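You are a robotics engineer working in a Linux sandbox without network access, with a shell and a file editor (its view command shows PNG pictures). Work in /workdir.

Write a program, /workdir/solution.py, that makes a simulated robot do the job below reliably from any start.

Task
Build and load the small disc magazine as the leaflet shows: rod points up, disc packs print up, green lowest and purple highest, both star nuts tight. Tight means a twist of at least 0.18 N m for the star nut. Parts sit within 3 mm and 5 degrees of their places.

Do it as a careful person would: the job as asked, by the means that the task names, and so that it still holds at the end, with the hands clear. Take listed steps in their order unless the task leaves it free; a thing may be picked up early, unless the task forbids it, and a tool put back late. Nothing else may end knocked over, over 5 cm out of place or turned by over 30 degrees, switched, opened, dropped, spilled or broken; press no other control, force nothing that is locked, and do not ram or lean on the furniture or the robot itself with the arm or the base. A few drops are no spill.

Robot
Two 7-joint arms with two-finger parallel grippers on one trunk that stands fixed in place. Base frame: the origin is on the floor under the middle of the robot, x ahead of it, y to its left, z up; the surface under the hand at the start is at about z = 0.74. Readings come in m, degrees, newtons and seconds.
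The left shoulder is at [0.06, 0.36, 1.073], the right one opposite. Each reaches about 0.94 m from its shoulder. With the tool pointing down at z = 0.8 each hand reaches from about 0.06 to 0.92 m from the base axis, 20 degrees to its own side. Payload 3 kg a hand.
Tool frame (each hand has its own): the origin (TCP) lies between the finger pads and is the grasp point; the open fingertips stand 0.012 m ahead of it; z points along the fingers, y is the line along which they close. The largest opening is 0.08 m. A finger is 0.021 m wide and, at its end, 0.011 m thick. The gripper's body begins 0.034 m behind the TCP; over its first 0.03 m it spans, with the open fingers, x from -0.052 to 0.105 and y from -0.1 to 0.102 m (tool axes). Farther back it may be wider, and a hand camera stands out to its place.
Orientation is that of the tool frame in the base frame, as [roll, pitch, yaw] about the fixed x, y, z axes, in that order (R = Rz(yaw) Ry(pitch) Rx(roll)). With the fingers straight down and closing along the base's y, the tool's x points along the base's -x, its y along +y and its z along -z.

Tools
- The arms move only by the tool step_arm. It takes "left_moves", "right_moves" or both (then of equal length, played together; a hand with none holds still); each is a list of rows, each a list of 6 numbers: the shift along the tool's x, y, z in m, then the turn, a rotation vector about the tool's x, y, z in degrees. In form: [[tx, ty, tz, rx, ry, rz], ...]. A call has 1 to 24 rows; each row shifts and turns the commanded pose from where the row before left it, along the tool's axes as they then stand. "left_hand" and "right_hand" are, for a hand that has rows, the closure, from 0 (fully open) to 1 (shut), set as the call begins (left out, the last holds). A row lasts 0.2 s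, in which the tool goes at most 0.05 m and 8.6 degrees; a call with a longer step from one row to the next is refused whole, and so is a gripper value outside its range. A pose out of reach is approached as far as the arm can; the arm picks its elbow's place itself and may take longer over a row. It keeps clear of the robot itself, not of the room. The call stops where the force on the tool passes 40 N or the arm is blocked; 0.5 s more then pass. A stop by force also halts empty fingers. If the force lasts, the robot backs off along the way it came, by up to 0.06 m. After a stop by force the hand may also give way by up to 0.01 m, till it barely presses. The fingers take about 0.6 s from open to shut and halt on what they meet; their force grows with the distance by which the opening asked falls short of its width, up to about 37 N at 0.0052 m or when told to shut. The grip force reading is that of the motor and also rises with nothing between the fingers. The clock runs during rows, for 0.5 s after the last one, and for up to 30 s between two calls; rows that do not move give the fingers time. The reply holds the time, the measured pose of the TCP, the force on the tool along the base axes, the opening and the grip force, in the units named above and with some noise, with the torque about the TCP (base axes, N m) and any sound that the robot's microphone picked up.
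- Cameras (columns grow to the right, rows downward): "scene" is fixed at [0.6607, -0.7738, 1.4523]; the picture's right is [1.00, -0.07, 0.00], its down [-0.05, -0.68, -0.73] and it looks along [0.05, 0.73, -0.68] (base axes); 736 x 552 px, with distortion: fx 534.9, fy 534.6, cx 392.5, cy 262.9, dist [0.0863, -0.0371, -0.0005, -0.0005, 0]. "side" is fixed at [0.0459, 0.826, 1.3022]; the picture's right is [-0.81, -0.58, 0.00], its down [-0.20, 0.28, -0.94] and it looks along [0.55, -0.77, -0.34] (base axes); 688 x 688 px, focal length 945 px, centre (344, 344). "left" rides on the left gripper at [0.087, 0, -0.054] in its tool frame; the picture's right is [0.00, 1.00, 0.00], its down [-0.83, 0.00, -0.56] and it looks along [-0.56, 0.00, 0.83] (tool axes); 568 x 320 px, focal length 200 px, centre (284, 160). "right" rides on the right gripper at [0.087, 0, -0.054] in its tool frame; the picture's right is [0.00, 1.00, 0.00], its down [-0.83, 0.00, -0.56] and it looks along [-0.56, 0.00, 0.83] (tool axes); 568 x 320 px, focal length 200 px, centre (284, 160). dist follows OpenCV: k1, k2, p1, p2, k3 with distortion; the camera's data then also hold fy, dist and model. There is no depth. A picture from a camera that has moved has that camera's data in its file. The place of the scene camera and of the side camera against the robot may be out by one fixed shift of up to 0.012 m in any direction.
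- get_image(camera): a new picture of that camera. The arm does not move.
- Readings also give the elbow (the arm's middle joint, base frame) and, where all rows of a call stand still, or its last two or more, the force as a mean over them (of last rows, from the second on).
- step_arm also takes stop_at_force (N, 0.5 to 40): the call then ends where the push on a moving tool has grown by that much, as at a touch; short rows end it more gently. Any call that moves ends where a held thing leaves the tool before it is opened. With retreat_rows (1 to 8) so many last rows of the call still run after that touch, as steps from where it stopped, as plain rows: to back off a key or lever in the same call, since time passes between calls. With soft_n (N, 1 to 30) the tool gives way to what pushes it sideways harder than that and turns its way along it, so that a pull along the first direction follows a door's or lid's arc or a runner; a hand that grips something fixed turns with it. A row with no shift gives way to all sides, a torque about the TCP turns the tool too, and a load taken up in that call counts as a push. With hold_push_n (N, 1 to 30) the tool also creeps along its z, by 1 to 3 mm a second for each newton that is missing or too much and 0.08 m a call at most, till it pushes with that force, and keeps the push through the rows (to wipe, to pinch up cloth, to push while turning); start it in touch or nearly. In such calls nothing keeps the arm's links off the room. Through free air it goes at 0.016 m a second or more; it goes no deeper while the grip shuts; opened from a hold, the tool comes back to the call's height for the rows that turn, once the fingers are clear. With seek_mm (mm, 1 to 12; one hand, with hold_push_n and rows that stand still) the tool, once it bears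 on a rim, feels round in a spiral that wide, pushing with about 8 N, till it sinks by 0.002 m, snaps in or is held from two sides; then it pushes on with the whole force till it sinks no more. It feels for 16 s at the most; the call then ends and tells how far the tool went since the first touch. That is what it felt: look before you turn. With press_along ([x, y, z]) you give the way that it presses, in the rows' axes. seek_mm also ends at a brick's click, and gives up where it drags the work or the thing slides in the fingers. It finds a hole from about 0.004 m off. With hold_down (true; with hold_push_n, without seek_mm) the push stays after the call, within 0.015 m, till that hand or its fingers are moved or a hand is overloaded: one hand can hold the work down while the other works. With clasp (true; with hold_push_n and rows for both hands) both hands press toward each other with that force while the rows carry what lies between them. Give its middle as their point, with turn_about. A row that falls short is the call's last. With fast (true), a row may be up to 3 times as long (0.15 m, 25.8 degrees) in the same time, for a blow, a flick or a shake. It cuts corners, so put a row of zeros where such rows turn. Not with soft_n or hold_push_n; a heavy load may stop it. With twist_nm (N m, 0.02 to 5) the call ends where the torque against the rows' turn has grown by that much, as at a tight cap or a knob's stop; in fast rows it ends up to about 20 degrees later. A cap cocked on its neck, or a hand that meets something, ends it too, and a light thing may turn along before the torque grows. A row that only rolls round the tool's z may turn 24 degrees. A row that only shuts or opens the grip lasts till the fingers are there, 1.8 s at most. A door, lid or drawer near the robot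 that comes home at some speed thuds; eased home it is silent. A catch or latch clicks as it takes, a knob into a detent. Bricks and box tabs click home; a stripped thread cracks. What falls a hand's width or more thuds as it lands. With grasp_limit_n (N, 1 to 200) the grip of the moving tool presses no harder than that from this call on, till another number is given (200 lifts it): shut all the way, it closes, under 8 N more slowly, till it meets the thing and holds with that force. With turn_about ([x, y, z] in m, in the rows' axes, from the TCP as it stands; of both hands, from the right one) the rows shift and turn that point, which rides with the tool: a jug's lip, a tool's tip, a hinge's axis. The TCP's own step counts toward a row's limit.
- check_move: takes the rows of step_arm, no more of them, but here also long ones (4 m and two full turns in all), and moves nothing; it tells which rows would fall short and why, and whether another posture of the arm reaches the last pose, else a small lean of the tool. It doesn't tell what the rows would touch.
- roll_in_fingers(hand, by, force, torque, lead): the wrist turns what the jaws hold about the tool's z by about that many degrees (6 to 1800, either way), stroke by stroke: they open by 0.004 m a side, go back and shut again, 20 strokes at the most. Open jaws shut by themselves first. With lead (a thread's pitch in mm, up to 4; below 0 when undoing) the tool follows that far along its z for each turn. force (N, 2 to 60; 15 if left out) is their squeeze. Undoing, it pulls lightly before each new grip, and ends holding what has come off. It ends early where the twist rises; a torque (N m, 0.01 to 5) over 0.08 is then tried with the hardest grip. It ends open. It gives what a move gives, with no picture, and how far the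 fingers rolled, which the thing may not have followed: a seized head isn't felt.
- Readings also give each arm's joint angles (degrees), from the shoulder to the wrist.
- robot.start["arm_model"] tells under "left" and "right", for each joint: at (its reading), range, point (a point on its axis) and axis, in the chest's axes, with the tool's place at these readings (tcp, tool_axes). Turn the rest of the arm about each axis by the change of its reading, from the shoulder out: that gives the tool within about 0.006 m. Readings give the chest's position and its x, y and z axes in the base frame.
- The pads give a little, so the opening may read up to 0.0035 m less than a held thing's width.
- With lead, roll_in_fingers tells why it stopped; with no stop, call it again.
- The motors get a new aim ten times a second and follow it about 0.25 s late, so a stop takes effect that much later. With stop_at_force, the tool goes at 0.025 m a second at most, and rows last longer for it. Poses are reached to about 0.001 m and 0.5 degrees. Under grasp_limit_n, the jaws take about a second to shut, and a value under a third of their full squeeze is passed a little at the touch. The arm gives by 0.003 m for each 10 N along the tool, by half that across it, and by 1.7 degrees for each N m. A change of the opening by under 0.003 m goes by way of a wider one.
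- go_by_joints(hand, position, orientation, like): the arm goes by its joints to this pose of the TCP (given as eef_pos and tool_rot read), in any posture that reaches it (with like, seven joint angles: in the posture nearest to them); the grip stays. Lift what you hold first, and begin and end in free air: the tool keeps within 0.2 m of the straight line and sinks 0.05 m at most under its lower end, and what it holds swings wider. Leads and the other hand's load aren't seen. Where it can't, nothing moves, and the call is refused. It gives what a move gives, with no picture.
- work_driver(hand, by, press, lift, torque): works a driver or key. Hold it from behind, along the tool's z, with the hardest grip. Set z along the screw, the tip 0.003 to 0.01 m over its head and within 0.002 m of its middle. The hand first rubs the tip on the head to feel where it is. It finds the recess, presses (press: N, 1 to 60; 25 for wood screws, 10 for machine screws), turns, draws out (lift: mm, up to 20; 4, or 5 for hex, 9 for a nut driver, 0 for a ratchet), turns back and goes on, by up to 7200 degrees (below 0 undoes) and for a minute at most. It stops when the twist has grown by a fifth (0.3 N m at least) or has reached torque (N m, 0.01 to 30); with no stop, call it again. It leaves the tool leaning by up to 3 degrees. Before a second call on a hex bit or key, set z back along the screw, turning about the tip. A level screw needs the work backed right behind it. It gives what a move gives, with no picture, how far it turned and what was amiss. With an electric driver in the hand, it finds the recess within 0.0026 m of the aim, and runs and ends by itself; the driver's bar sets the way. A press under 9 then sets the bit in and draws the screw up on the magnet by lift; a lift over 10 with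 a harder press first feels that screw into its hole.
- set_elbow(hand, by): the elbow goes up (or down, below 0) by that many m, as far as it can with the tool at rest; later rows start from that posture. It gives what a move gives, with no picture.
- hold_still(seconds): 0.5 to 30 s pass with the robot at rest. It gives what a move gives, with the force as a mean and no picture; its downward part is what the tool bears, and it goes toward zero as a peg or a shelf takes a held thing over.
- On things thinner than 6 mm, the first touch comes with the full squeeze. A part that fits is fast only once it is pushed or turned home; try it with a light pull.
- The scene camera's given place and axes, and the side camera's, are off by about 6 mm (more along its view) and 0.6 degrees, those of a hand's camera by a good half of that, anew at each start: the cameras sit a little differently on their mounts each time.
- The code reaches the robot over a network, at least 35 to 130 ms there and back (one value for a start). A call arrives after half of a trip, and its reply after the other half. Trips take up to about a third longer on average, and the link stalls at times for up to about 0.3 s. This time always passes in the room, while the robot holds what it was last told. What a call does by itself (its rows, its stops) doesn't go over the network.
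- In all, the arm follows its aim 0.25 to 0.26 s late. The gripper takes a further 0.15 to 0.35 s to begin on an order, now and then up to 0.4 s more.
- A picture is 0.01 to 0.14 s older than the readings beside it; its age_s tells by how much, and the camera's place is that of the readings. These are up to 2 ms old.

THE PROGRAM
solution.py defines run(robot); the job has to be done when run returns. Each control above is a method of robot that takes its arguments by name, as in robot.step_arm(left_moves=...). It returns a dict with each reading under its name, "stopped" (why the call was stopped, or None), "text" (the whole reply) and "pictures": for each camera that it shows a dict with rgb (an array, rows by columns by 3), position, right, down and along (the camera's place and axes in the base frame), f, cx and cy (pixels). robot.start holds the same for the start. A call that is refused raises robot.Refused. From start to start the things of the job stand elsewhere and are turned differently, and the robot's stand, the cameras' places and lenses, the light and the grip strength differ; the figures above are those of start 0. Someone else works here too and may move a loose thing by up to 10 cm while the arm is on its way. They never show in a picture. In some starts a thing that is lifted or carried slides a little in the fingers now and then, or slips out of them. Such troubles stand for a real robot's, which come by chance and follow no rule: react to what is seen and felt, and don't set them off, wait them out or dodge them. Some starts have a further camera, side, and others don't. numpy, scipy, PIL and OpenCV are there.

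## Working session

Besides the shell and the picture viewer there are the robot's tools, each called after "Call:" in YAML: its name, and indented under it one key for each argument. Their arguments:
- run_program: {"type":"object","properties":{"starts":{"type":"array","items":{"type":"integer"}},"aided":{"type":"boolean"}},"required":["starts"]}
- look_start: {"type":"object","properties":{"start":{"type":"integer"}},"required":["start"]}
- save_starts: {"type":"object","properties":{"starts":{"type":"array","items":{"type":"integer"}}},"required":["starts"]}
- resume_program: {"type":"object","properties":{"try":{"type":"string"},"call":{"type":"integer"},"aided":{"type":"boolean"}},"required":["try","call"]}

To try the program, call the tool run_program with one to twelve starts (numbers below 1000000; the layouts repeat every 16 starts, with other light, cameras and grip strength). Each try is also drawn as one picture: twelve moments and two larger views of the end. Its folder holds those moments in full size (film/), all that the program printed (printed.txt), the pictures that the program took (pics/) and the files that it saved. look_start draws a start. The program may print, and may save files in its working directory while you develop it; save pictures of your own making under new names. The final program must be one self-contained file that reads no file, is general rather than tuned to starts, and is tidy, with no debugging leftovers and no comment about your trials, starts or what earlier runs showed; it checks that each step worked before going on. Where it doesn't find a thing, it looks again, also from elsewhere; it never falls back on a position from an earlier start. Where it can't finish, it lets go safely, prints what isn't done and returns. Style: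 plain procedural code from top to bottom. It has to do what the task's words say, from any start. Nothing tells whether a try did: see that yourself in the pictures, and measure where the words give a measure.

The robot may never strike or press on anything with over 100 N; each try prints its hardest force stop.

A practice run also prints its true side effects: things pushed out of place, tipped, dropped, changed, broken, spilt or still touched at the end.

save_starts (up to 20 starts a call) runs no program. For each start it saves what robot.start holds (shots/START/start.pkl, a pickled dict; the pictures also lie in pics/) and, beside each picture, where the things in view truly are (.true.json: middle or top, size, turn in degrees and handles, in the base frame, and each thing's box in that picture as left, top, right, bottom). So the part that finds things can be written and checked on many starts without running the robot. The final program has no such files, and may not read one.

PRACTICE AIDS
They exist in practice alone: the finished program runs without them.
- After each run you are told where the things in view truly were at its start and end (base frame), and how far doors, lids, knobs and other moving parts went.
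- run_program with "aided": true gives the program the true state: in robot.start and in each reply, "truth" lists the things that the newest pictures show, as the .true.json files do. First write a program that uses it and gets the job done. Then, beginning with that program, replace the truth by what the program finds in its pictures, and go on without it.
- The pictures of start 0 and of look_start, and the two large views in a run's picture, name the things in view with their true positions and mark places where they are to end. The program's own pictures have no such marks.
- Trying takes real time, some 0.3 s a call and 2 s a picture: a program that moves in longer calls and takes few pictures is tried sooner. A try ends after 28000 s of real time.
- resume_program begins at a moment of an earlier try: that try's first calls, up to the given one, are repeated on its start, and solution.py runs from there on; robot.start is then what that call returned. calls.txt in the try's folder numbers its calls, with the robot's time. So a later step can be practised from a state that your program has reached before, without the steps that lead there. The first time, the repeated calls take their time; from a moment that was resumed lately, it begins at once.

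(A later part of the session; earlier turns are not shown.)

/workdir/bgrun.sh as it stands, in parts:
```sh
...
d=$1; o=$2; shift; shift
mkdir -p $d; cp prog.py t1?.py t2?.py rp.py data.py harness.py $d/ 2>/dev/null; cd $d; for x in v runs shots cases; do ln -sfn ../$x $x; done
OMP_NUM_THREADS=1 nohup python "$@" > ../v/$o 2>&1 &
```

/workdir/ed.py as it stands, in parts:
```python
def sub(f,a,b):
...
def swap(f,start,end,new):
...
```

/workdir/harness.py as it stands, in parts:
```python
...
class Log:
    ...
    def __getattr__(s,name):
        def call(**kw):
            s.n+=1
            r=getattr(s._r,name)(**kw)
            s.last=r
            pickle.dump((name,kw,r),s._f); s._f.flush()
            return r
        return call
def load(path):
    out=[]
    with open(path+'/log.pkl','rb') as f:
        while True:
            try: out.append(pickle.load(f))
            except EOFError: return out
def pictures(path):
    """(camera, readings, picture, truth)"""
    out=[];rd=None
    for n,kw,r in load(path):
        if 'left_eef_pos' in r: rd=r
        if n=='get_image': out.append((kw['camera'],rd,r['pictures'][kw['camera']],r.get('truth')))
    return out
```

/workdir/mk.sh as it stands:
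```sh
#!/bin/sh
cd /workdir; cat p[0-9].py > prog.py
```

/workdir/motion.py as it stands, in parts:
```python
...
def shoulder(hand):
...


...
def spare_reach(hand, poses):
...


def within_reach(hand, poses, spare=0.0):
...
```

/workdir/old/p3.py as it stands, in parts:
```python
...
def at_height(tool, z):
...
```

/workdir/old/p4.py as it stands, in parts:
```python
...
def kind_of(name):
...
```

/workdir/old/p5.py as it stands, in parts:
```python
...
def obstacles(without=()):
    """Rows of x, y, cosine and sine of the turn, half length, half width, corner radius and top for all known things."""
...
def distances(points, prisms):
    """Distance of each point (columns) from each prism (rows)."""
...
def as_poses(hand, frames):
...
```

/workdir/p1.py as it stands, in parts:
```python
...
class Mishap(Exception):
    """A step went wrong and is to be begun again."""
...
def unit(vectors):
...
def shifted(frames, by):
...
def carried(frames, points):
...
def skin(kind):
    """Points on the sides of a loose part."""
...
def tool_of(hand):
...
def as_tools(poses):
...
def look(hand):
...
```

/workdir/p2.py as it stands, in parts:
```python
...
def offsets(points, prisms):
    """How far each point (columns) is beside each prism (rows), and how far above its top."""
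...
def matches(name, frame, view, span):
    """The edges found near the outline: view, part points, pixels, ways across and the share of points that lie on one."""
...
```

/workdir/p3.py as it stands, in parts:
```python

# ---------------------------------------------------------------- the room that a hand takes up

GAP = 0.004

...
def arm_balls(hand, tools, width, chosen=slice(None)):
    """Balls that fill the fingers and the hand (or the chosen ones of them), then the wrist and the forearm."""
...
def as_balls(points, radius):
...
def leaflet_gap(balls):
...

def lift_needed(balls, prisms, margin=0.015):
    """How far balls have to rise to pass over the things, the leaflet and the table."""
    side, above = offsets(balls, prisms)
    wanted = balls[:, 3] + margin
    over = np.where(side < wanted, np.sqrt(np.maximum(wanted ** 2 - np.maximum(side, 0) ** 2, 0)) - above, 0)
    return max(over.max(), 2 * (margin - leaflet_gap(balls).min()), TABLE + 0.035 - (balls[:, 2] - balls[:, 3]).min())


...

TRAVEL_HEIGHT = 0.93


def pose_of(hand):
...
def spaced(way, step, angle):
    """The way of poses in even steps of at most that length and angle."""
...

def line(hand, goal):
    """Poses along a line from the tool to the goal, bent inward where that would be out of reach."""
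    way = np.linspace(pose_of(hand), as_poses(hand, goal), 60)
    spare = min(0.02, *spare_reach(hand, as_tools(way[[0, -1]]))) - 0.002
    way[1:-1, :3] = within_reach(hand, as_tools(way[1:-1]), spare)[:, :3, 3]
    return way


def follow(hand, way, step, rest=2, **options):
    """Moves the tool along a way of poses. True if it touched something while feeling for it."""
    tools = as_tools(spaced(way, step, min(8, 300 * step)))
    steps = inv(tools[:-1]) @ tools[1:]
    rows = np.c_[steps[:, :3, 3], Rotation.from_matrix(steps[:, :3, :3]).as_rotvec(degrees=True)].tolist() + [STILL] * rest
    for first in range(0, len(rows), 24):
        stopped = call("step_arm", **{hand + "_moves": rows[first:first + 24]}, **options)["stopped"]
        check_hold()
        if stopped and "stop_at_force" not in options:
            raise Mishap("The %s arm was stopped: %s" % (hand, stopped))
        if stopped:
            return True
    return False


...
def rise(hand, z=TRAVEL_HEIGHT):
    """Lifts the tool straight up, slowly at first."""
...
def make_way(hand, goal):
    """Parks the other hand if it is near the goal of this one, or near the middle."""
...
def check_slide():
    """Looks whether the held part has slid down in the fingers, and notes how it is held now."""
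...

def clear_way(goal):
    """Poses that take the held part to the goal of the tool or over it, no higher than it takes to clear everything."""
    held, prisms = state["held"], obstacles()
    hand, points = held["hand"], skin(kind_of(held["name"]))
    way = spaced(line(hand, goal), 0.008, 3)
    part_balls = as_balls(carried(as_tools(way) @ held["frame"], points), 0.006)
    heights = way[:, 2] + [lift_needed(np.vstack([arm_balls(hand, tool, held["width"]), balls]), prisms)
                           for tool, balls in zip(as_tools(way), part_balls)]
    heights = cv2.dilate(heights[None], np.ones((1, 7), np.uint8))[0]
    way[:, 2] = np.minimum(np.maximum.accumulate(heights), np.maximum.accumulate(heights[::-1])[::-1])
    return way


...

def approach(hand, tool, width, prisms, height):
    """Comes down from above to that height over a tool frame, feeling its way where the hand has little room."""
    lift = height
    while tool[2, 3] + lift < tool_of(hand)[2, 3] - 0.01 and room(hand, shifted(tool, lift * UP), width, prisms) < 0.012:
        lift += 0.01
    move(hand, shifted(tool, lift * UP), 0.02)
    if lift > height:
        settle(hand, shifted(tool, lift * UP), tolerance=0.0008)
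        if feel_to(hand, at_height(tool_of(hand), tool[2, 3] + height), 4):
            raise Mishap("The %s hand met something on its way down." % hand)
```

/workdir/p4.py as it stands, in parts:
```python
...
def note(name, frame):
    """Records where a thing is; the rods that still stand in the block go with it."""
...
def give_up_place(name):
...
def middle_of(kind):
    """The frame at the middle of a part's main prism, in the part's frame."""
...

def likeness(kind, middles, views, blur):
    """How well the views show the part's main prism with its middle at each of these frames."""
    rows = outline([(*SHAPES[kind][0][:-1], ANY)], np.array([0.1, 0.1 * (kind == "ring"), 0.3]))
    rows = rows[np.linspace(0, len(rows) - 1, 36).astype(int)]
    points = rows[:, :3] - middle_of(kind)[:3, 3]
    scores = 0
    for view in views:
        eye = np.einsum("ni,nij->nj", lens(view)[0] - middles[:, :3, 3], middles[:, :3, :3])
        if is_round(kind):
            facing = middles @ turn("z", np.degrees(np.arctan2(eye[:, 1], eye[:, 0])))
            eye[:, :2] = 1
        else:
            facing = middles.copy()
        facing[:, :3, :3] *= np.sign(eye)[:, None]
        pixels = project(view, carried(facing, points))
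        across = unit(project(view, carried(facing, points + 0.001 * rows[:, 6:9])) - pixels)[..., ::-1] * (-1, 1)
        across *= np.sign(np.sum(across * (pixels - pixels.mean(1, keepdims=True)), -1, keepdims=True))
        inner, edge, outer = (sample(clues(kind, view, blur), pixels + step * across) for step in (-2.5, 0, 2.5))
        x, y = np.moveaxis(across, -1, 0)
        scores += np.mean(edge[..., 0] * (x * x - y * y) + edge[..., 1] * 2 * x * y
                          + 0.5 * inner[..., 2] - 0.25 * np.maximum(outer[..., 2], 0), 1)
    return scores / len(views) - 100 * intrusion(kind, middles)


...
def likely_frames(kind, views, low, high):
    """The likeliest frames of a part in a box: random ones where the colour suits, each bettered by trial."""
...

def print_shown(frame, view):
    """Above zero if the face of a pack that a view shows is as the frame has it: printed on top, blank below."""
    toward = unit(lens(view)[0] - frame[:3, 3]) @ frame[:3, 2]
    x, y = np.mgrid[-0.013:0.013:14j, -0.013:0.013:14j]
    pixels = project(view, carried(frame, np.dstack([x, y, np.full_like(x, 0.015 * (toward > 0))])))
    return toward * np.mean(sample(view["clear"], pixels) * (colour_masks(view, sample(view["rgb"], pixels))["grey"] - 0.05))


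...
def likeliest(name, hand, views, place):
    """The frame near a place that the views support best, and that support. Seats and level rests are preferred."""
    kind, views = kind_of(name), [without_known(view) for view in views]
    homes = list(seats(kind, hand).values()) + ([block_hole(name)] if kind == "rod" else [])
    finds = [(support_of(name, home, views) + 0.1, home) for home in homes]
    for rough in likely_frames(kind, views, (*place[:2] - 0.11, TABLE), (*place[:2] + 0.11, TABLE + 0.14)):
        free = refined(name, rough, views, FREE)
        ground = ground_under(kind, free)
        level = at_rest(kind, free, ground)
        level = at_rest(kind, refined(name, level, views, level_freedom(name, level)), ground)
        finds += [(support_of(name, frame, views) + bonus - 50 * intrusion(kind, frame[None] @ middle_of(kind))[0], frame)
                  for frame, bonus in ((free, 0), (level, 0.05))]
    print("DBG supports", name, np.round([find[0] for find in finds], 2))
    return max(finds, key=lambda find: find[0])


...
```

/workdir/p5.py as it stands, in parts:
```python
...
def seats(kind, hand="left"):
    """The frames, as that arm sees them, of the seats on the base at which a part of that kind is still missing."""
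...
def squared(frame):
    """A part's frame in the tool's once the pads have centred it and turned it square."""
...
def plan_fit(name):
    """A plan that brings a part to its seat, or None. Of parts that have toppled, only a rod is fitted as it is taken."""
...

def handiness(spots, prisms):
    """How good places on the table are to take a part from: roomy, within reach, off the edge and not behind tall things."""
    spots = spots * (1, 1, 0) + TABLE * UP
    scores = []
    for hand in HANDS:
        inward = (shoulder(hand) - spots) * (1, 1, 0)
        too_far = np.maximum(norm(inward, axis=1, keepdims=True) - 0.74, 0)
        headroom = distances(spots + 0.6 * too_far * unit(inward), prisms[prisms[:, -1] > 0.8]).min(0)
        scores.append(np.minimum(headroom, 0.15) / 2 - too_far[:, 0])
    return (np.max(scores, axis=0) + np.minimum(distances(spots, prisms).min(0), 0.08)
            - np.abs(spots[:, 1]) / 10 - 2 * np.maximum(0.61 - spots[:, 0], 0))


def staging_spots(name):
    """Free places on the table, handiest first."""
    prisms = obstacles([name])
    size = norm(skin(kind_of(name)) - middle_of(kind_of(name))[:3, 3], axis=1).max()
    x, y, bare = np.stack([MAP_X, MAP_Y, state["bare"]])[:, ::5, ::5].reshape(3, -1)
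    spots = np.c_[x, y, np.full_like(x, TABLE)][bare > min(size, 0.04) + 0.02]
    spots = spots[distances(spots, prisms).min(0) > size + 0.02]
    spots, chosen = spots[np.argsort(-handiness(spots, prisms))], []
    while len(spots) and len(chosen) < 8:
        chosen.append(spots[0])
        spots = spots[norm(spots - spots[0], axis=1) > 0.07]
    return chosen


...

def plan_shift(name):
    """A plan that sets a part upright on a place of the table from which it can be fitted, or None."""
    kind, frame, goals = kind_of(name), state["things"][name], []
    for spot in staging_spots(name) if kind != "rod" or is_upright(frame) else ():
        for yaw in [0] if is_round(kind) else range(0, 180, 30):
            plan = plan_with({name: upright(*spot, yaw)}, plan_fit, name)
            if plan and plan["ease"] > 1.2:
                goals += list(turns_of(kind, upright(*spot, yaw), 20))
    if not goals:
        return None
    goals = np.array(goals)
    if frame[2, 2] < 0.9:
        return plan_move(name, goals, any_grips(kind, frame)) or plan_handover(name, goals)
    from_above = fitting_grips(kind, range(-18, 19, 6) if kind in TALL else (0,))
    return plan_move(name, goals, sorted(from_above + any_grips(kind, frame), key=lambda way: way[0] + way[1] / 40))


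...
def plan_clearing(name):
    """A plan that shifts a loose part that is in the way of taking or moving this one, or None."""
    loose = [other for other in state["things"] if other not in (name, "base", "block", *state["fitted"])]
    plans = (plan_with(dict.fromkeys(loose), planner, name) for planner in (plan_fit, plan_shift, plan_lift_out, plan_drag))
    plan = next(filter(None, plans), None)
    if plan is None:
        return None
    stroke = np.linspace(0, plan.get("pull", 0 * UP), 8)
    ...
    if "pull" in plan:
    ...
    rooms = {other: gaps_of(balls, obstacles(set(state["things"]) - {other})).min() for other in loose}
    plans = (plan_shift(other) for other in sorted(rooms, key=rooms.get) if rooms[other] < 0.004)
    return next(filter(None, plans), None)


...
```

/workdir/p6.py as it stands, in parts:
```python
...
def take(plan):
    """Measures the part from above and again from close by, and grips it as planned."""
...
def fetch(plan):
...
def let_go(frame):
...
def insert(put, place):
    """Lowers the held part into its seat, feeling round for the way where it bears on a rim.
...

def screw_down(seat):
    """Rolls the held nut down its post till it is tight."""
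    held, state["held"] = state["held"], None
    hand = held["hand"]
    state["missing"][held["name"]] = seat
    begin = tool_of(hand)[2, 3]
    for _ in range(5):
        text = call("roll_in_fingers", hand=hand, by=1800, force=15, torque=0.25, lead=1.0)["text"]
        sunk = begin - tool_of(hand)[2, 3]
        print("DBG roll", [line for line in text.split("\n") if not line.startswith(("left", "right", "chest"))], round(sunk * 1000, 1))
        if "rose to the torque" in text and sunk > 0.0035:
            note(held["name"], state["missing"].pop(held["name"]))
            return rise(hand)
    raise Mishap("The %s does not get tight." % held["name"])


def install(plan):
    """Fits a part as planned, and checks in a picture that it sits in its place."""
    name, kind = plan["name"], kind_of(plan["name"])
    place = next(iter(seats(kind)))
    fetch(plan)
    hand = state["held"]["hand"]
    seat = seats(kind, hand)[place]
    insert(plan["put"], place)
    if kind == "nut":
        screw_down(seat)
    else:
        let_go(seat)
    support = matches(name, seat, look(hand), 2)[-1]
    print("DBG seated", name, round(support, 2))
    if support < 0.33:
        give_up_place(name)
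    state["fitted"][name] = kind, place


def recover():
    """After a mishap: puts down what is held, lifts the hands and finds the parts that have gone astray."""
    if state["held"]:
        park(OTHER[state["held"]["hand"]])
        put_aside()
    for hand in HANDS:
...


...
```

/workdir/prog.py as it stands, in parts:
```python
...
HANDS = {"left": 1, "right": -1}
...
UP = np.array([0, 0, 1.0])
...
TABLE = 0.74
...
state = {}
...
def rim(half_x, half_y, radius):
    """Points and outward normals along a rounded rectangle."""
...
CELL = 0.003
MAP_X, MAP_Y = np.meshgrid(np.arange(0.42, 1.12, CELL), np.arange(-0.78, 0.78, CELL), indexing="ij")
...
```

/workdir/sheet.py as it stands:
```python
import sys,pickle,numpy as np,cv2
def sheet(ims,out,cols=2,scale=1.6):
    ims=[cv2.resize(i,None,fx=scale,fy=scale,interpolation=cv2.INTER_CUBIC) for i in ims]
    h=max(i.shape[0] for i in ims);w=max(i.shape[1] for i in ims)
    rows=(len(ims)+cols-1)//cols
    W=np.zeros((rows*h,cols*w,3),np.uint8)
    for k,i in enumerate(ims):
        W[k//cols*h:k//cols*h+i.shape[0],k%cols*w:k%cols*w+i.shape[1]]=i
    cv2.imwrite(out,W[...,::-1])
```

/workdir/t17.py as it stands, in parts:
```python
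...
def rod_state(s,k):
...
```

```bash
cd /workdir && echo == 122; sed -n '/plan ring/,$p' runs/025_start122/dbg.txt | grep -v "DBG slide\|DBG supports" | sed -n '6,48p' | cut -c1-330; echo == 115;  grep -v "DBG slide\|DBG base\|DBG seated\|DBG measure" runs/025_start115/dbg.txt | cut -c1-260 | tail -42
```

```text
== 122
[383] DBG seated ring 0.77
[383] DBG plan nut 1 right 3.22 [ 0.633 -0.024  0.76   0.    -0.    15.   ] [ 0.73  -0.032  0.881  0.    -0.    69.948] False t 620.7
[385] DBG measure nut 1 [-0.1 -0.1] 1.0
[388] DBG measure nut 1 [-0.5  0.1] 0.83
[392] DBG grip nut 1 right 0.0001 [-0.2 -0.  18.7] [-0.4, -0.6, 0.0]
[393] The fingers did not get hold of the nut 1.
[395] DBG plan nut 2 right 2.63 [ 0.847 -0.241  0.76   0.    -0.    55.   ] [ 0.73  -0.032  0.881  0.    -0.    69.948] False t 638.2
[397] DBG measure nut 2 [0.4 0.6] 1.0
[400] DBG measure nut 2 [-0.4 -0.4] 0.77
[404] DBG grip nut 2 right 0.0284 [-0.5 -0.  19. ] [0.8, -1.0, -1.0]
[417] DBG lower nut 2 0 [ 0.2 -0.3  8. ] lowest -6.0 [1.1, 0.3, -0.2]
[418] DBG roll ['time: 732.2', 'fingers rolled: 1050.0', 'strokes: 7'] 3.6
[419] DBG roll ['time: 796.0', 'fingers rolled: 900.0', 'strokes: 6'] 5.8
[420] DBG roll ['time: 841.3', 'fingers rolled: 209.0', 'strokes: 5', 'stopped: the twist at the wrist rose to the torque asked for'] 6.3
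[423] DBG seated nut 2 0.71
[423] DBG plan nut 1 left 2.2 [ 0.632 -0.024  0.76   0.    -0.    -5.   ] [  0.73    0.072   0.881   0.     -0.    -70.052] False t 843.6
[426] DBG measure nut 1 [5. 2.] 0.0
[426] The nut 1 is not seen where it should be.
[439] DBG search nut 1 [ 0.632 -0.024  0.752] 1.02 [0.6114 0.0467 0.7519] [-0. -0.  1.]
[452] DBG search nut 1 [0.611 0.047 0.752] 0.99 [0.6119 0.0465 0.7519] [-0. -0.  1.]
[452] DBG FOUND nut 1 [0.6119 0.0465 0.7519] tilt 0.0 truth [{'centre': [0.612, 0.046, 0.749], 'yaw': -115.0, 'tilt': 0, 'foot_top_z': [0.74, 0.758]}]
[452] DBG plan nut 1 left 3.24 [  0.612   0.047   0.76    0.     -0.    -27.304] [  0.73    0.072   0.881   0.     -0.    -70.052] False t 916.5
[454] DBG measure nut 1 [-0.4  0.3] 0.87
[457] DBG measure nut 1 [ 0.4 -0.3] 0.88
[460] DBG grip nut 1 left 0.0288 [-0.2  0.  19.6] [-0.2, 0.1, 0.0]
[478] DBG lower nut 1 0 [-0.5 -0.8  6.3] lowest -7.0 [-0.4, -0.5, 0.6]
[479] DBG roll ['time: 1042.0', 'fingers rolled: 1070.0', 'strokes: 7'] 1.4
[480] DBG roll ['time: 1105.3', 'fingers rolled: 890.0', 'strokes: 6'] 3.3
[481] DBG roll ['time: 1184.2', 'fingers rolled: 779.0', 'strokes: 8'] 3.2
[482] DBG roll ['time: 1225.5', 'fingers rolled: 223.0', 'strokes: 5', 'stopped: the twist at the wrist rose to the torque asked for'] 3.1
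[483] DBG roll ['time: 1255.3', 'fingers rolled: 306.0', 'strokes: 4', 'stopped: the twist at the wrist rose to the torque asked for'] 2.8
[483] The nut 1 does not get tight.
[497] DBG search nut 1 [0.73  0.072 0.867] 0.85 [0.7303 0.0723 0.8668] [0. 0. 1.]
[497] DBG FOUND nut 1 [0.7303 0.0723 0.8668] tilt 0.0 truth [{'centre': [0.73, 0.072, 0.864], 'yaw': 179.0, 'tilt': 0, 'foot_top_z': [0.855, 0.873]}]
[497] DBG plan nut 1 left 3.21 [  0.73    0.072   0.874   0.     -0.    -70.052] [  0.73    0.072   0.881   0.     -0.    -70.052] False t 1278.2
[499] DBG measure nut 1 [-0.2 -0.3] 0.79
[502] DBG measure nut 1 [ 0.2 -0.2] 0.73
[505] DBG grip nut 1 left 0.0282 [-0.1 -0.  19.1] [1.1, 0.6, 1.1]
[507] The nut 1 slipped out of the fingers.
[519] DBG search nut 1 [0.731 0.069 0.913] 0.84 [0.7303 0.0723 0.8668] [0. 0. 1.]
[519] DBG FOUND nut 1 [0.7303 0.0723 0.8668] tilt 0.0 truth [{'centre': [0.73, 0.072, 0.864], 'yaw': 179.0, 'tilt': 0, 'foot_top_z': [0.855, 0.873]}]
[519] DBG plan nut 1 left 3.21 [  0.73    0.072   0.874   0.     -0.    -70.052] [  0.73    0.072   0.881   0.     -0.    -70.052] False t 1329.1
[521] DBG measure nut 1 [-0.2 -0.2] 0.71
== 115
[122] DBG plan rod 4 left 2.81 [  0.779   0.277   0.84   11.375   9.778 -49.316] [   0.748   -0.056    0.843    6.336  -13.596 -155.013] False t 215.2
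[131] DBG grip rod 4 left 0.0093 [-23.7   0.   88.9] [-0.3, 0.0, -0.4]
[133] The rod 4 slipped out of the fingers.
[134] The left arm was stopped: stopped in row 2 (left hand): the held thing left the tool; the commanded pose is now the measured one
[148] DBG supports rod 4 [0.11 0.21 0.1  0.99 0.97 0.74]
[148] DBG search rod 4 [0.779 0.278 0.842] 0.99 [0.7792 0.2771 0.801 ] [0. 0. 1.]
[148] DBG FOUND rod 4 [0.7792 0.2771 0.801 ] tilt 0.0 truth [{'centre': [0.78, 0.278, 0.801], 'yaw': -60.0, 'tilt': 0, 'foot_top_z': [0.748, 0.854]}]
[148] DBG plan rod 4 left 2.81 [  0.779   0.277   0.84   11.375   9.778 -49.317] [   0.748   -0.056    0.843    6.336  -13.596 -155.013] False t 251.9
[161] DBG grip rod 4 left 0.0091 [-23.1  -0.   89.6] [0.3, -0.1, -0.8]
[178] DBG lower rod 4 0 [0.3 0.4 0. ] lowest -7.0 [0.4, 0.5, 0.3]
[182] DBG plan rod 2 left 3.22 [  0.819   0.194   0.838   0.     -0.    -59.279] [   0.712   -0.005    0.841    0.      -0.    -135.013] False t 317.2
[191] DBG grip rod 2 left 0.0091 [ 0.2  0.  90.1] [0.7, 0.8, -0.2]
[210] DBG lower rod 2 0 [0.2 0.3 0.1] lowest -7.0 [1.1, -0.7, 0.1]
[214] DBG plan rod 1 left 3.0 [  0.839   0.153   0.84   -7.59   -6.511 -49.374] [  0.712  -0.056   0.843  -7.662  -6.426 -50.013] False t 365.3
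[226] DBG grip rod 1 left 0.009 [15.9  0.  90.3] [-0.4, -0.1, 0.5]
[242] DBG lower rod 1 0 [ 0.1  0.1 -0.1] lowest -7.0 [0.7, -0.2, 0.1]
[246] DBG plan green right 2.41 [ 0.629 -0.199  0.758  0.    -0.    60.   ] [ 0.73  -0.031  0.822  0.    -0.    79.987] False t 411.2
[261] DBG grip green right 0.0481 [ 0.6  0.  17.6] [-0.5, 0.4, -0.3]
[279] DBG lower green 0 [ 0.3 -0.3  6.2] lowest 5.0 [0.2, -0.4, -0.7]
[286] DBG plan red right 3.25 [ 0.736 -0.328  0.758  0.    -0.    50.   ] [ 0.73  -0.031  0.834  0.    -0.    79.987] False t 466.2
[299] DBG grip red right 0.0484 [ 0.2 -0.  17.5] [0.6, -0.3, 0.3]
[317] DBG lower red 0 [-0.  -0.3  1.6] lowest 2.0 [0.6, 0.3, -0.4]
[324] DBG plan purple right 3.0 [ 0.85  -0.464  0.76   3.42  -9.397 20.   ] [ 0.73  -0.031  0.85   9.962 -0.874 84.987] False t 516.7
[333] DBG grip purple right 0.0481 [ 3.5 -0.  19.4] [-0.8, 0.5, -0.7]
[348] DBG lower purple 0 [-0.7  0.   2.9] lowest 2.0 [-0.3, -0.9, -0.5]
[353] DBG plan ring right 2.24 [  0.865  -0.127   0.757  -0.758 -19.986  -2.172] [ 0.73  -0.031  0.862 20.    -0.004 89.987] False t 556.9
[364] DBG grip ring right 0.0578 [ 5.3 -0.  16. ] [0.4, -0.1, 0.2]
[381] DBG lower ring 0 [-0.6  0.1  0.6] lowest -20.0 [0.4, 0.8, -1.6]
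[385] DBG plan nut 2 right 3.25 [ 0.772 -0.235  0.76   0.    -0.    55.   ] [ 0.73  -0.083  0.881  0.    -0.    64.987] False t 600.0
[394] DBG grip nut 2 right 0.0278 [-0.1 -0.  19.4] [-1.3, 0.5, -0.7]
[412] DBG lower nut 2 0 [-0.6  0.   8. ] lowest -7.0 [0.5, -0.6, -0.1]
[413] DBG roll ['time: 698.1', 'stops so far: 1, the hardest at 40 N', 'fingers rolled: 1050.0', 'strokes: 7'] 4.7
[414] DBG roll ['time: 761.9', 'stops so far: 1, the hardest at 40 N', 'fingers rolled: 910.0', 'strokes: 6'] 7.0
[415] DBG roll ['time: 798.8', 'stops so far: 1, the hardest at 40 N', 'fingers rolled: 261.0', 'strokes: 4', 'stopped: the twist at the wrist rose to the torque asked for'] 8.6
[418] DBG plan nut 1 right 3.25 [ 0.591 -0.397  0.76   0.    -0.    40.   ] [ 0.73   0.021  0.881  0.    -0.    74.987] False t 801.1
[428] DBG grip nut 1 right 0.0282 [-0.3  0.  19.5] [0.7, -0.1, 0.7]
[442] DBG lower nut 1 0 [-0.2  0.1  8.7] lowest -7.0 [-0.3, -0.7, -0.2]
[443] DBG roll ['time: 898.5', 'stops so far: 2, the hardest at 40 N', 'fingers rolled: 1050.0', 'strokes: 7'] 3.7
[444] DBG roll ['time: 962.0', 'stops so far: 2, the hardest at 40 N', 'fingers rolled: 900.0', 'strokes: 6'] 5.3
[445] DBG roll ['time: 998.2', 'stops so far: 2, the hardest at 40 N', 'fingers rolled: 260.0', 'strokes: 4', 'stopped: the twist at the wrist rose to the torque asked for'] 7.4
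[448] The magazine is built and loaded.
[449] DBG real time 1221 cwd /workdir/runs/025_start115
```

```bash
cd /workdir && cat > x.py <<'E'
import glob,re
for d in sorted(glob.glob('runs/02[0-5]*/dbg.txt')):
    L=open(d).read().split('\n');grip=None;inj=False;slides=0
    for i,l in enumerate(L):
        m=re.match(r'\[(\d+)\] (.*)',l)
        if not m:continue
        n,t=int(m[1]),m[2]
        if t.startswith('DBG grip'):grip=n;inj=False;slides=0;low=0
        if t.startswith('DBG slide'):slides+=1
        if t.startswith('DBG INJECT'):inj=True
        if 'slipped out' in t and not inj and '122' not in d:
            f=[x for x in L[i:] if 'DBG FOUND' in x][:1];s=[x for x in L[i:] if 'DBG search' in x][:1]
            print(d[5:-8],t.split(' slipped')[0][4:],'calls',n-grip,'looks',slides,re.findall(r'\[[^\]]*\]',s[0])[1] if s else '',re.findall(r'\[[^\]]*\] tilt [\d.]+',f[0])[0] if f else '')
E
python x.py
```

```text
020_start54 cylinder calls 3 looks 0 [0.71  0.295 0.795] [0.7274 0.3127 0.7525] tilt 90.0
020_start56 rod 3 calls 3 looks 0 [ 0.639 -0.003  0.994] [ 0.9827 -0.2796  0.8092] tilt 90.0
020_start62 rod 4 calls 3 looks 0 [0.656 0.102 0.945] [0.7012 0.0123 0.7682] tilt 90.0
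022_start64 purple calls 4 looks 1 [ 0.711 -0.147  0.874] [ 0.7066 -0.1828  0.7469] tilt 0.0
022_start64 ring calls 1 looks 0 [ 0.757 -0.41   0.766] [ 0.7562 -0.4092  0.7446] tilt 0.0
022_start64 ring calls 4 looks 1 [ 0.744 -0.237  0.817] [ 0.744  -0.2466  0.7446] tilt 0.0
022_start65 plate calls 5 looks 1 [ 0.614 -0.193  0.794] [ 0.6156 -0.1914  0.7528] tilt 0.0
022_start65 nut 2 calls 4 looks 1 [ 0.754 -0.023  0.846] [0.8057 0.0451 0.7519] tilt 0.0
022_start70 rod 4 calls 4 looks 1 [ 0.748 -0.005  0.921] [0.8571 0.02   0.745 ] tilt 90.0
022_start72 purple calls 4 looks 1 [ 0.851 -0.323  0.803] [ 0.8839 -0.4013  0.7469] tilt 0.0
022_start75 plate calls 2 looks 0 [0.599 0.286 0.794] [0.6003 0.2848 0.7528] tilt 0.0
022_start75 plate calls 2 looks 0 [0.6   0.286 0.793] [0.6004 0.2846 0.7528] tilt 0.0
022_start75 nut 2 calls 111 looks 3 [ 0.615 -0.165  0.792] [ 0.6161 -0.1644  0.7519] tilt 0.0
023_start80 cylinder calls 2 looks 0 [0.653 0.131 0.799] [0.662  0.144  0.7575] tilt 0.2
025_start112 rod 4 calls 2 looks 0 [0.79  0.012 0.836] [ 0.9461 -0.1138  0.745 ] tilt 90.0
025_start114 cylinder calls 4 looks 1 [0.635 0.195 0.798] [0.5606 0.2474 0.7525] tilt 90.0
025_start114 cylinder calls 4 looks 1 [0.618 0.19  0.86 ] [0.6109 0.2429 0.7525] tilt 90.0
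025_start114 cylinder calls 4 looks 1 [ 0.754 -0.074  0.802] [ 0.7684 -0.1601  0.7565] tilt 0.0
025_start114 rod 2 calls 4 looks 1 [0.756 0.074 0.928] [0.8835 0.0736 0.745 ] tilt 90.0
025_start115 rod 4 calls 2 looks 0 [0.779 0.278 0.842] [0.7792 0.2771 0.801 ] tilt 0.0
025_start117 rod 1 calls 2 looks 0 [0.816 0.246 0.84 ] [0.817  0.2462 0.801 ] tilt 0.0
025_start120 green calls 4 looks 1 [ 0.793 -0.285  0.788] [ 0.7848 -0.271   0.7469] tilt 0.0
025_start121 cylinder calls 2 looks 0 [0.692 0.235 0.798] [0.7191 0.2528 0.7525] tilt 90.0
025_start121 ring calls 2 looks 0 [ 0.852 -0.205  0.831] [ 0.8591 -0.2026  0.7446] tilt 0.0
025_start121 green calls 4 looks 1 [ 0.691 -0.226  0.885] [ 0.6826 -0.2495  0.7469] tilt 0.0
```

```bash
cd /workdir && cat t10.py; cat viz.py | head -30; sed -n '405,416p' runs/025_start115/calls.txt;  sed -n '396,404p;412,420p' runs/025_start122/calls.txt; sed -n '/rod 4 slipped/,$p' runs/025_start117/dbg.txt | grep "FOUND\|plan" | head -5 | cut -c1-250
```

```text
import prog
from prog import *
from data import *
import types,time,sys,pickle,os
np.set_printoptions(suppress=True,linewidth=200,precision=3)
NAME={'cylinder':'lift cylinder','plate':'lift plate','green':'fine disc pack','red':'medium disc pack','purple':'coarse disc pack','ring':'ring plate','nut':'star nut','block':'rod block'}
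BY=[-.03,.17,.07,-.03,.07,.07,-.03,-.13,-.03,-.13,.02,.02,-.03,-.03,.02,.07]
def world(s):
    f=f'v/world{s}.pkl'
    if not os.path.exists(f):
        st=harness.load(f'runs/0{12 if s<8 else 13}_start{s}')[0][2]; st=dict(st); st.pop('pictures')
        state.update(robot=types.SimpleNamespace(start=st),reading=st,mounts={})
        views=[]
        for c,rd,p,t in survey(s):
            if c in HANDS: state['reading']=rd; views.append(as_view(c,p))
        map_table(views)
        pickle.dump((st,truths(s),state['bare'],state['far edge']),open(f,'wb'))
    st,T,bare,edge=pickle.load(open(f,'rb'))
    B=upright(.73,BY[s],TABLE)
    state.clear(); state.update({"robot":types.SimpleNamespace(start=st),"reading":st,"mounts":{},"bases":{'left':B,'right':B},"fitted":{},"missing":{},"held":None,"in block":set(BLOCK_HOLES),"shifted":set(),"failed":[],"things":{'base':B},"bare":bare,"far edge":edge})
    n=0
    for t in T:
        k=[k for k,m in NAME.items() if m==t['name']]
        if not k:continue
        k=k[0];F=upright(*t['centre'][:2],TABLE,t['yaw']+(90 if k=='ring' else 0))
        if k=='nut':n+=1;k='nut %d'%n
        note(k,F)
def show(p):
    if p is None:return None
    h=p['hand'];a=as_poses(h,p['take']);b=as_poses(OTHER[h] if 'handover' in p else h,p['put'])
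    return '%s:%s e%.1f l%d y%d>l%d y%d%s'%(p['name'],h[0],p['ease'],norm(a[3:5]).round(),a[5],norm(b[3:5]).round(),b[5],' HO' if 'handover' in p else '')
out=[]
def teleport(plan):
    name=plan['name'];F=state['things'][name]
    if 'handover' in plan: G=plan['put']@inv(plan['handover'][2])
    else: G=plan['put']@squared(inv(plan['take'])@F)
    state['in block'].discard(name);return G
def m_shift(plan):
    if 'pull' in plan:
        note(plan['name'],shifted(state['things'][plan['name']],0.75*plan['pull']));out.append(('DRAG' if plan['on top'] else 'SWEEP')+' %s %s %s %s'%(plan['name'],plan['opening'],plan['pull'].round(2),as_poses(plan['hand'],plan['take'])[3:].round()));return
    G=at_rest(kind_of(plan['name']),teleport(plan));note(plan['name'],G);state['shifted'].add(plan['name']);out.append('SHIFT '+show(plan)+' to %s'%G[:2,3].round(2))
def m_install(plan):
    name=plan['name'];kind=kind_of(name);place,seat=next(iter(seats(kind).items()));teleport(plan)
    note(name,seat);state['fitted'][name]=kind,place
    if plan['ease']<1.5 or 'handover' in plan:out.append(show(plan))
prog.shift=m_shift;prog.install=m_install;prog.recover=lambda:None
if __name__=='__main__':
  for s in map(int,sys.argv[1:]) if sys.argv[1:] else range(16):
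    world(s);t0=time.time();out.clear()
    try:
        for step in range(12):persist(do_step,step)
    except Stuck as e:out.append('STUCK %s'%e)
    print(s,round(time.time()-t0),'; '.join(out),flush=True)
from prog import *
def overlay(kind,frame,view,size=300,span=2,pad=1.25):
    rows=outline(kind,carried(np.linalg.inv(frame),lens(view)[0]));px=project(view,carried(frame,rows[:,:3]))
    c=(px.min(0)+px.max(0))/2;h=max((px.max(0)-px.min(0)).max()/2*pad,20);k=size/2/h
    M=np.array([[k,0,size/2-k*c[0]],[0,k,size/2-k*c[1]]])
    im=cv2.warpAffine(np.uint8(np.clip(view['rgb']*130/np.exp(view['wood'].mean()),0,255)),M,(size,size),flags=cv2.INTER_CUBIC)
    for p in px@M[:,:2].T+M[:,2]:cv2.circle(im,tuple(np.int32(p*16)),16,(0,255,255),-1,cv2.LINE_AA,4)
    m=matches(kind,frame,view,span)
    for p in m[2]@M[:,:2].T+M[:,2]:cv2.circle(im,tuple(np.int32(p*16)),12,(255,0,255),-1,cv2.LINE_AA,4)
    cv2.putText(im,'%s %.2f'%(kind,m[-1]),(3,14),0,.5,(255,255,0),1)
    return im
405 624.3 s step_arm
406 626.1 s step_arm
407 627.2 s step_arm
408 628.4 s step_arm
409 629.5 s step_arm
410 630.7 s step_arm
411 631.8 s step_arm
412 632.8 s step_arm
413 698.1 s roll_in_fingers
414 761.9 s roll_in_fingers
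415 798.8 s roll_in_fingers
416 800.0 s step_arm
396 640.9 s step_arm
397 640.9 s get_image
398 642.3 s step_arm
399 644.7 s step_arm
400 644.8 s get_image
401 646.0 s step_arm
402 648.1 s step_arm
403 649.3 s step_arm
404 650.5 s step_arm
412 661.0 s step_arm
413 662.2 s step_arm
414 663.3 s step_arm
415 664.5 s step_arm
416 665.6 s step_arm
417 666.7 s step_arm
418 732.2 s roll_in_fingers
419 796.0 s roll_in_fingers
420 841.3 s roll_in_fingers
[331] DBG FOUND rod 4 [0.7194 0.2212 0.745 ] tilt 90.0 truth [{'centre': [0.719, 0.221, 0.745], 'yaw': -103.0, 'tilt': 90, 'foot_top_z': [0.739, 0.751]}]
[331] DBG plan ring left 3.25 [  0.614   0.3     0.755   0.      0.    -60.   ] [  0.615   0.315   0.755   0.     -0.    -60.   ] False t 564.5
[348] DBG plan ring left 3.25 [  0.616   0.315   0.755  -0.     -0.    -59.9  ] [  0.615   0.315   0.755   0.     -0.    -60.   ] False t 618.8
[365] DBG plan ring left 3.25 [  0.615   0.315   0.755  -0.      0.    -60.2  ] [  0.615   0.315   0.755   0.     -0.    -60.   ] False t 658.9
[383] DBG plan ring left 3.25 [  0.615   0.315   0.755  -0.     -0.    -60.2  ] [  0.615   0.315   0.755   0.     -0.    -60.   ] False t 701.4
```

```bash
cd /workdir && cat > /tmp/e.py <<'E'
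import sys; sys.path.insert(0,'/workdir')
from ed import *
swap('p3.py','def lift_needed','\n\n# ------','''def lift_needed(balls, prisms, margin=0.012):
    """How far balls have to rise to pass over the things, the leaflet and the table."""
    side, above = offsets(balls, prisms)
    wanted = balls[:, 3] + margin
    over = np.where(side < wanted, np.sqrt(np.maximum(wanted ** 2 - np.maximum(side, 0) ** 2, 0)) - above, 0)
    return max(over.max(), 2 * (margin - leaflet_gap(balls).min()), TABLE + 0.03 - (balls[:, 2] - balls[:, 3]).min())


def handiness(spots, prisms):
    """How good places on the table are to take a part from: roomy, within reach, off the edge and not behind tall things."""
    spots = spots * (1, 1, 0) + TABLE * UP
    scores = []
    for hand in HANDS:
        inward = (shoulder(hand) - spots) * (1, 1, 0)
        too_far = np.maximum(norm(inward, axis=1, keepdims=True) - 0.74, 0)
        headroom = distances(spots + 0.6 * too_far * unit(inward), prisms[prisms[:, -1] > 0.8]).min(0)
        scores.append(np.minimum(headroom, 0.15) / 2 - too_far[:, 0])
    return (np.max(scores, axis=0) + np.minimum(distances(spots, prisms).min(0), 0.08)
            - np.abs(spots[:, 1]) / 10 - 2 * np.maximum(0.61 - spots[:, 0], 0))
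''')
swap('p5.py','def handiness','def staging_spots','')
swap('p3.py','def line(','def follow','''def line(hand, goal, bend=(0, 0)):
    """Poses along a line from the tool to the goal, bent sideways as asked, and inward where it would be out of reach."""
    way, along = np.linspace(pose_of(hand), as_poses(hand, goal), 60), np.linspace(0, 1, 60)
    way[:, :2] += np.outer(4 * along * (1 - along), bend)
    spare = min(0.02, *spare_reach(hand, as_tools(way[[0, -1]]))) - 0.002
    way[1:-1, :3] = within_reach(hand, as_tools(way[1:-1]), spare)[:, :3, 3]
    return way


''')
swap('p3.py','def clear_way','def approach','''def low_way(way, prisms):
    """A way for the held part, raised no higher than it takes to clear everything, and the harm of a fall along it."""
    held, way = state["held"], spaced(way, 0.008, 3)
    if kind_of(held["name"]) == "rod":
        closing, count = as_tools(way)[:, :3, 1], np.arange(len(way))
        lean = state.get("tilt", 15) * np.minimum(np.minimum(count, count[::-1]) / 5, 1) * -closing[:, 0]
        way[:, 3:5] += lean[:, None] * np.cross(UP, closing)[:, :2]
    points = carried(as_tools(way) @ held["frame"], skin(kind_of(held["name"]))) - SLIDE * UP
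    balls = np.concatenate([arm_balls(held["hand"], as_tools(way), held["width"]), as_balls(points, 0)], 1)
    heights = cv2.dilate(way[None, :, 2] + [lift_needed(some, prisms) for some in balls], np.ones((1, 5), np.uint8))[0]
    heights = np.minimum(np.maximum.accumulate(heights), np.maximum.accumulate(heights[::-1])[::-1])
    falls = points[..., 2].min(1) + heights - way[:, 2] - TABLE
    way[:, 2] = heights
    return way, np.mean(falls - 0.6 * handiness(points.mean(1), prisms)) + 0.0008 * len(way)


def clear_way(goal):
    """Poses that take the held part to the goal of the tool or over it: low, and over ground where it could be picked up again."""
    bends, prisms = itertools.product(np.arange(-0.15, 0.031, 0.03), np.arange(-0.08, 0.081, 0.04)), obstacles()
    return min((low_way(line(state["held"]["hand"], goal, bend), prisms) for bend in bends), key=lambda found: found[1])[0]


def carry(goal):
    """Lifts the held part and carries it over the goal of the tool, watching how it lies in the fingers."""
    hand = state["held"]["hand"]
    rise(hand, clear_way(goal)[0, 2])
    make_way(hand, goal)
    check_slide()
    follow(hand, np.vstack([pose_of(hand), clear_way(goal)]), 0.02)
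    check_slide()


''')
sub('p3.py','TRAVEL_HEIGHT = 0.93\n','TRAVEL_HEIGHT = 0.93\nSLIDE = 0.009\n')
# clearing
sub('p5.py','''def staging_spots(name):
    """Free places on the table, handiest first."""
    prisms = obstacles([name])
''','''def staging_spots(name, keep_free=()):
    """Free places on the table, handiest first, away from those of the given balls that are near the table."""
    prisms = np.array([*obstacles([name])] + [(x, y, 1, 0, *[radius] * 3, TABLE) for x, y, z, radius in keep_free if z - radius < 0.79])
''')
sub('p5.py','''def plan_shift(name):''','''def plan_shift(name, keep_free=()):''')
sub('p5.py','for spot in staging_spots(name) if kind != "rod"','for spot in staging_spots(name, keep_free) if kind != "rod"')
sub('p5.py','plans = (plan_shift(other) for other','plans = (plan_shift(other, balls[::3]) for other')
# upright rods
sub('p4.py','''def print_shown(''','''def standing_rod(views, place):
    """The likeliest frame near a place of a rod that stands on the table. It mirrors the wood there, so only its edges tell."""
    spots = np.mgrid[-0.07:0.07:0.002, -0.07:0.07:0.002, :1].reshape(3, -1).T + (*place[:2], TABLE)
    frames = shifted(np.eye(4), spots[distances(spots, obstacles()).min(0) > 0.004])
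    return frames[likeness("rod", frames @ middle_of("rod"), views, 1.5, 0).argmax()]


def print_shown(''')
sub('p4.py','def likeness(kind, middles, views, blur):','def likeness(kind, middles, views, blur, colour=0.5):')
sub('p4.py','+ 0.5 * inner[..., 2] - 0.25 * np.maximum(outer[..., 2], 0), 1)','+ colour * (inner[..., 2] - 0.5 * np.maximum(outer[..., 2], 0)), 1)')
sub('p4.py','''    for rough in likely_frames(kind, views, (*place[:2] - 0.11, TABLE), (*place[:2] + 0.11, TABLE + 0.14)):
''','''    roughs = likely_frames(kind, views, (*place[:2] - 0.11, TABLE), (*place[:2] + 0.11, TABLE + 0.14))
    for rough in roughs + ([standing_rod(views, place)] if kind == "rod" else []):
''')
# nuts
swap('p6.py','def screw_down','def recover','''def screw_down(seat):
    """Rolls the held nut down its post till it is tight."""
    held, state["held"] = state["held"], None
    state["missing"][held["name"]] = seat
    for _ in range(6):
        text = call("roll_in_fingers", hand=held["hand"], by=1800, force=15, torque=0.25, lead=1.0)["text"]
        print("DBG roll", [line for line in text.split("\\n") if not line.startswith(("left", "right", "chest"))], round((tool_of(held["hand"]) @ held["frame"] - seat)[2, 3] * 1000, 1))
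        if "rose to the torque" in text:
            note(held["name"], state["missing"].pop(held["name"]))
            return rise(held["hand"])
    raise Mishap("The %s does not get tight." % held["name"])


def install(plan):
    """Fits a part as planned, and checks in a picture that it sits in its place. A nut may be on its post already."""
    name, kind = plan["name"], kind_of(plan["name"])
    posts = [place for place, seat in seats(kind).items() if kind == "nut" and norm((state["things"][name] - seat)[:3, 3] * (1, 1, 0.3)) < 0.003]
    place = (posts or list(seats(kind)))[0]
    if posts:
        take(plan)
    else:
        fetch(plan)
        insert(plan["put"], place)
    hand = state["held"]["hand"]
    seat = seats(kind, hand)[place]
    if kind == "nut":
        screw_down(seat)
    else:
        let_go(seat)
    support = matches(name, seat, look(hand), 2)[-1]
    print("DBG seated", name, round(support, 2))
    if support < 0.33:
        give_up_place(name)
    state["fitted"][name] = kind, place


''')
E
python /tmp/e.py && ./mk.sh && python - <<'E'
import sys; sys.path.insert(0,'/workdir')
from ed import *
sub('t10.py','"bare":bare,"far edge":edge})','"bare":bare,"far edge":edge,"inside":cv2.distanceTransform(np.uint8((MAP_X>.53)&(MAP_X<edge)),cv2.DIST_L2,5)*CELL})')
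sub('harness.py',"pickle.dump((name,kw,r),s._f); s._f.flush()","pickle.dump((name,kw,r),s._f); s._f.flush()\n            if s._f.tell()>35e6: s._f=open('log%04d.pkl'%s.n,'wb')")
swap('harness.py','def load','def pictures','''def load(path):
    import glob
    out=[]
    for name in [path+'/log.pkl']+sorted(glob.glob(path+'/log[0-9]*.pkl')):
        with open(name,'rb') as f:
            while True:
                try: out.append(pickle.load(f))
                except EOFError: break
    return out
''')
E
cat > t18.py <<'E'
"""draw carry routes for rods"""
from t17 import *
from sheet import sheet
def setpose(hand,T):
    rd=dict(state['reading']);rd[hand+'_eef_pos']=T[:3,3];rd[hand+'_tool_rot']=Rotation.from_matrix(T[:3,:3]).as_euler('xyz',degrees=True);rd[hand+'_joint angles']=[0]*6+[-45];state['reading']=rd
def px(p):return (int(200-(p[1]-state['things']['base'][1,3]-.1)*800),int(400-(p[0]-.52)*800))
def topview():
    im=np.full((400,400,3),230,np.uint8)
    for x,y,c,s,hx,hy,r,top in sorted(obstacles().tolist(),key=lambda p:p[-1]):
        pts=rim(round(hx,5),round(hy,5),round(r,5))[0]@np.array([[c,s],[-s,c]])+(x,y);g=int(200-(top-TABLE)*1600)
        cv2.fillPoly(im,[cv2.convexHull(np.int32([px(p) for p in pts]))],(g,g,g))
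    return im
if __name__=='__main__':
  ims=[]
  for s in map(int,sys.argv[1:]):
    im=None
    for k in range(4):
        name,seat=rod_state(s,k);plan=plan_fit(name);h=plan['hand'];F=state['things'][name]
        if im is None:im=topview()
        state['things'].pop(name);setpose(h,plan['take']);state['held']=dict(hand=h,name=name,frame=squared(inv(plan['take'])@F),width=.009)
        t0=time.time();way=clear_way(plan['put']);setpose(h,at_height(plan['take'],way[0,2]));way=clear_way(plan['put']);P=as_tools(way)@state['held']['frame']
        print(s,k,'%.1fs'%(time.time()-t0),len(way),np.round((P[::3,2,3]-TABLE)*1000).astype(int),np.round(np.degrees(np.arcsin(P[len(P)//2,:2,2]))))
        for f in P:cv2.circle(im,px(f[:2,3]),2,[(255,0,0),(0,160,0),(0,0,255),(255,0,255)][k],-1)
    ims.append(im)
  sheet(ims,'v/a.png',4,1)
E
python t18.py 0 1 2 4 6 7 9 12
```

```text
0 0 7.1s 55 [ 49  50  51  51  51  51  51  51  51  52  52  52  52  52  52  80 119 117  80] [-11.  -6.]
0 1 6.4s 55 [49 50 52 52 52 52 52 52 51 51 51 51 51 50 50 81 81 80 80] [-9.  8.]
0 2 9.8s 56 [49 50 50 50 51 51 52 52 52 52 53 53 52 52 52 51 51 76 80] [-13.  -9.]
0 3 8.1s 53 [ 49  49  50  50  50  50  50  50  50  50  50  50  51  51  51 129 129  80] [-3. -7.]
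1 0 6.3s 42 [ 49  50  51  51  51  51  51  51  51  51  51 101 141 139] [-10.  -7.]
1 1 8.4s 51 [49 50 51 51 51 51 51 51 52 52 52 52 52 81 81 83 81] [-12.  -6.]
1 2 6.7s 43 [49 50 51 52 52 52 52 52 52 52 52 51 51 79 80] [-15.  -0.]
1 3 8.6s 52 [49 50 50 50 50 50 50 50 50 50 50 50 51 51 51 80 80 80] [-6. -7.]
2 0 5.4s 23 [49 50 51 52 52 52 57 80] [-12.  -6.]
2 1 8.3s 61 [49 50 51 51 51 51 51 51 51 52 52 52 52 52 52 52 79 81 82 81 80] [-12.  -6.]
2 2 6.3s 54 [49 50 51 51 52 52 52 52 52 52 52 52 52 52 51 51 51 80] [-15.   1.]
2 3 7.2s 57 [49 50 51 51 51 51 51 51 51 51 51 51 51 51 51 51 51 81 80] [-8. -7.]
4 0 4.8s 22 [49 50 52 52 52 55 58 80] [-12.  -6.]
4 1 6.4s 52 [49 50 51 51 51 52 52 52 52 52 52 52 52 75 81 82 81 80] [-13.  -5.]
4 2 5.9s 49 [49 50 51 52 52 52 52 52 52 52 52 52 52 51 51 79 80] [-15.   2.]
4 3 7.1s 49 [49 50 51 51 51 51 51 51 51 51 51 51 51 51 74 80 80] [-9. -7.]
6 0 6.9s 43 [ 49  50  51  51  51  51  52  52  52  52  52  52  88 111 110] [-11.  -6.]
6 1 7.0s 54 [49 50 52 52 52 52 52 52 52 52 52 52 52 52 81 81 83 81] [-14.  -5.]
6 2 7.3s 55 [49 49 50 50 51 51 52 52 52 53 53 52 52 52 51 51 51 78 80] [-13.  -9.]
6 3 5.4s 49 [49 50 50 50 50 50 51 51 51 51 51 51 51 51 80 80 80] [-6. -7.]
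7 0 6.1s 56 [ 49  50  52  51  51  51  51  51  51  51  51  51  51  51  50  50 140 143 142] [-8. -8.]
7 1 6.1s 53 [49 50 50 50 50 51 51 51 51 52 52 52 52 77 81 81 82 80] [-9.  9.]
7 2 7.6s 61 [49 50 51 51 51 50 50 50 50 50 50 49 49 49 49 49 49 49 50 77 80] [ 1. -4.]
7 3 7.1s 55 [49 50 51 51 51 51 51 51 51 51 51 51 51 51 51 51 80 80 80] [-8. -7.]
9 0 5.0s 45 [49 50 52 52 52 52 52 52 52 52 52 77 81 83 81] [-15.   2.]
9 1 6.5s 50 [49 50 52 52 52 52 52 52 52 52 52 52 52 81 81 82 80] [-11.   6.]
9 2 7.8s 49 [49 50 50 50 50 50 51 51 51 51 51 51 51 51 51 80 80] [-7.  7.]
9 3 7.8s 57 [49 50 52 52 52 52 51 51 51 51 51 51 51 51 51 51 51 81 80] [-10.  -7.]
12 0 6.5s 55 [49 50 51 51 51 52 52 52 52 52 52 52 52 52 52 80 82 81 80] [-12.  -6.]
12 1 4.9s 45 [49 50 51 51 51 51 51 51 52 52 52 78 81 83 81] [-11.   7.]
12 2 6.1s 43 [49 50 52 52 52 52 52 52 52 52 52 51 51 80 80] [-15.   0.]
12 3 6.0s 43 [49 50 52 52 52 52 52 51 51 51 51 51 51 80 80] [-11.  -7.]
```

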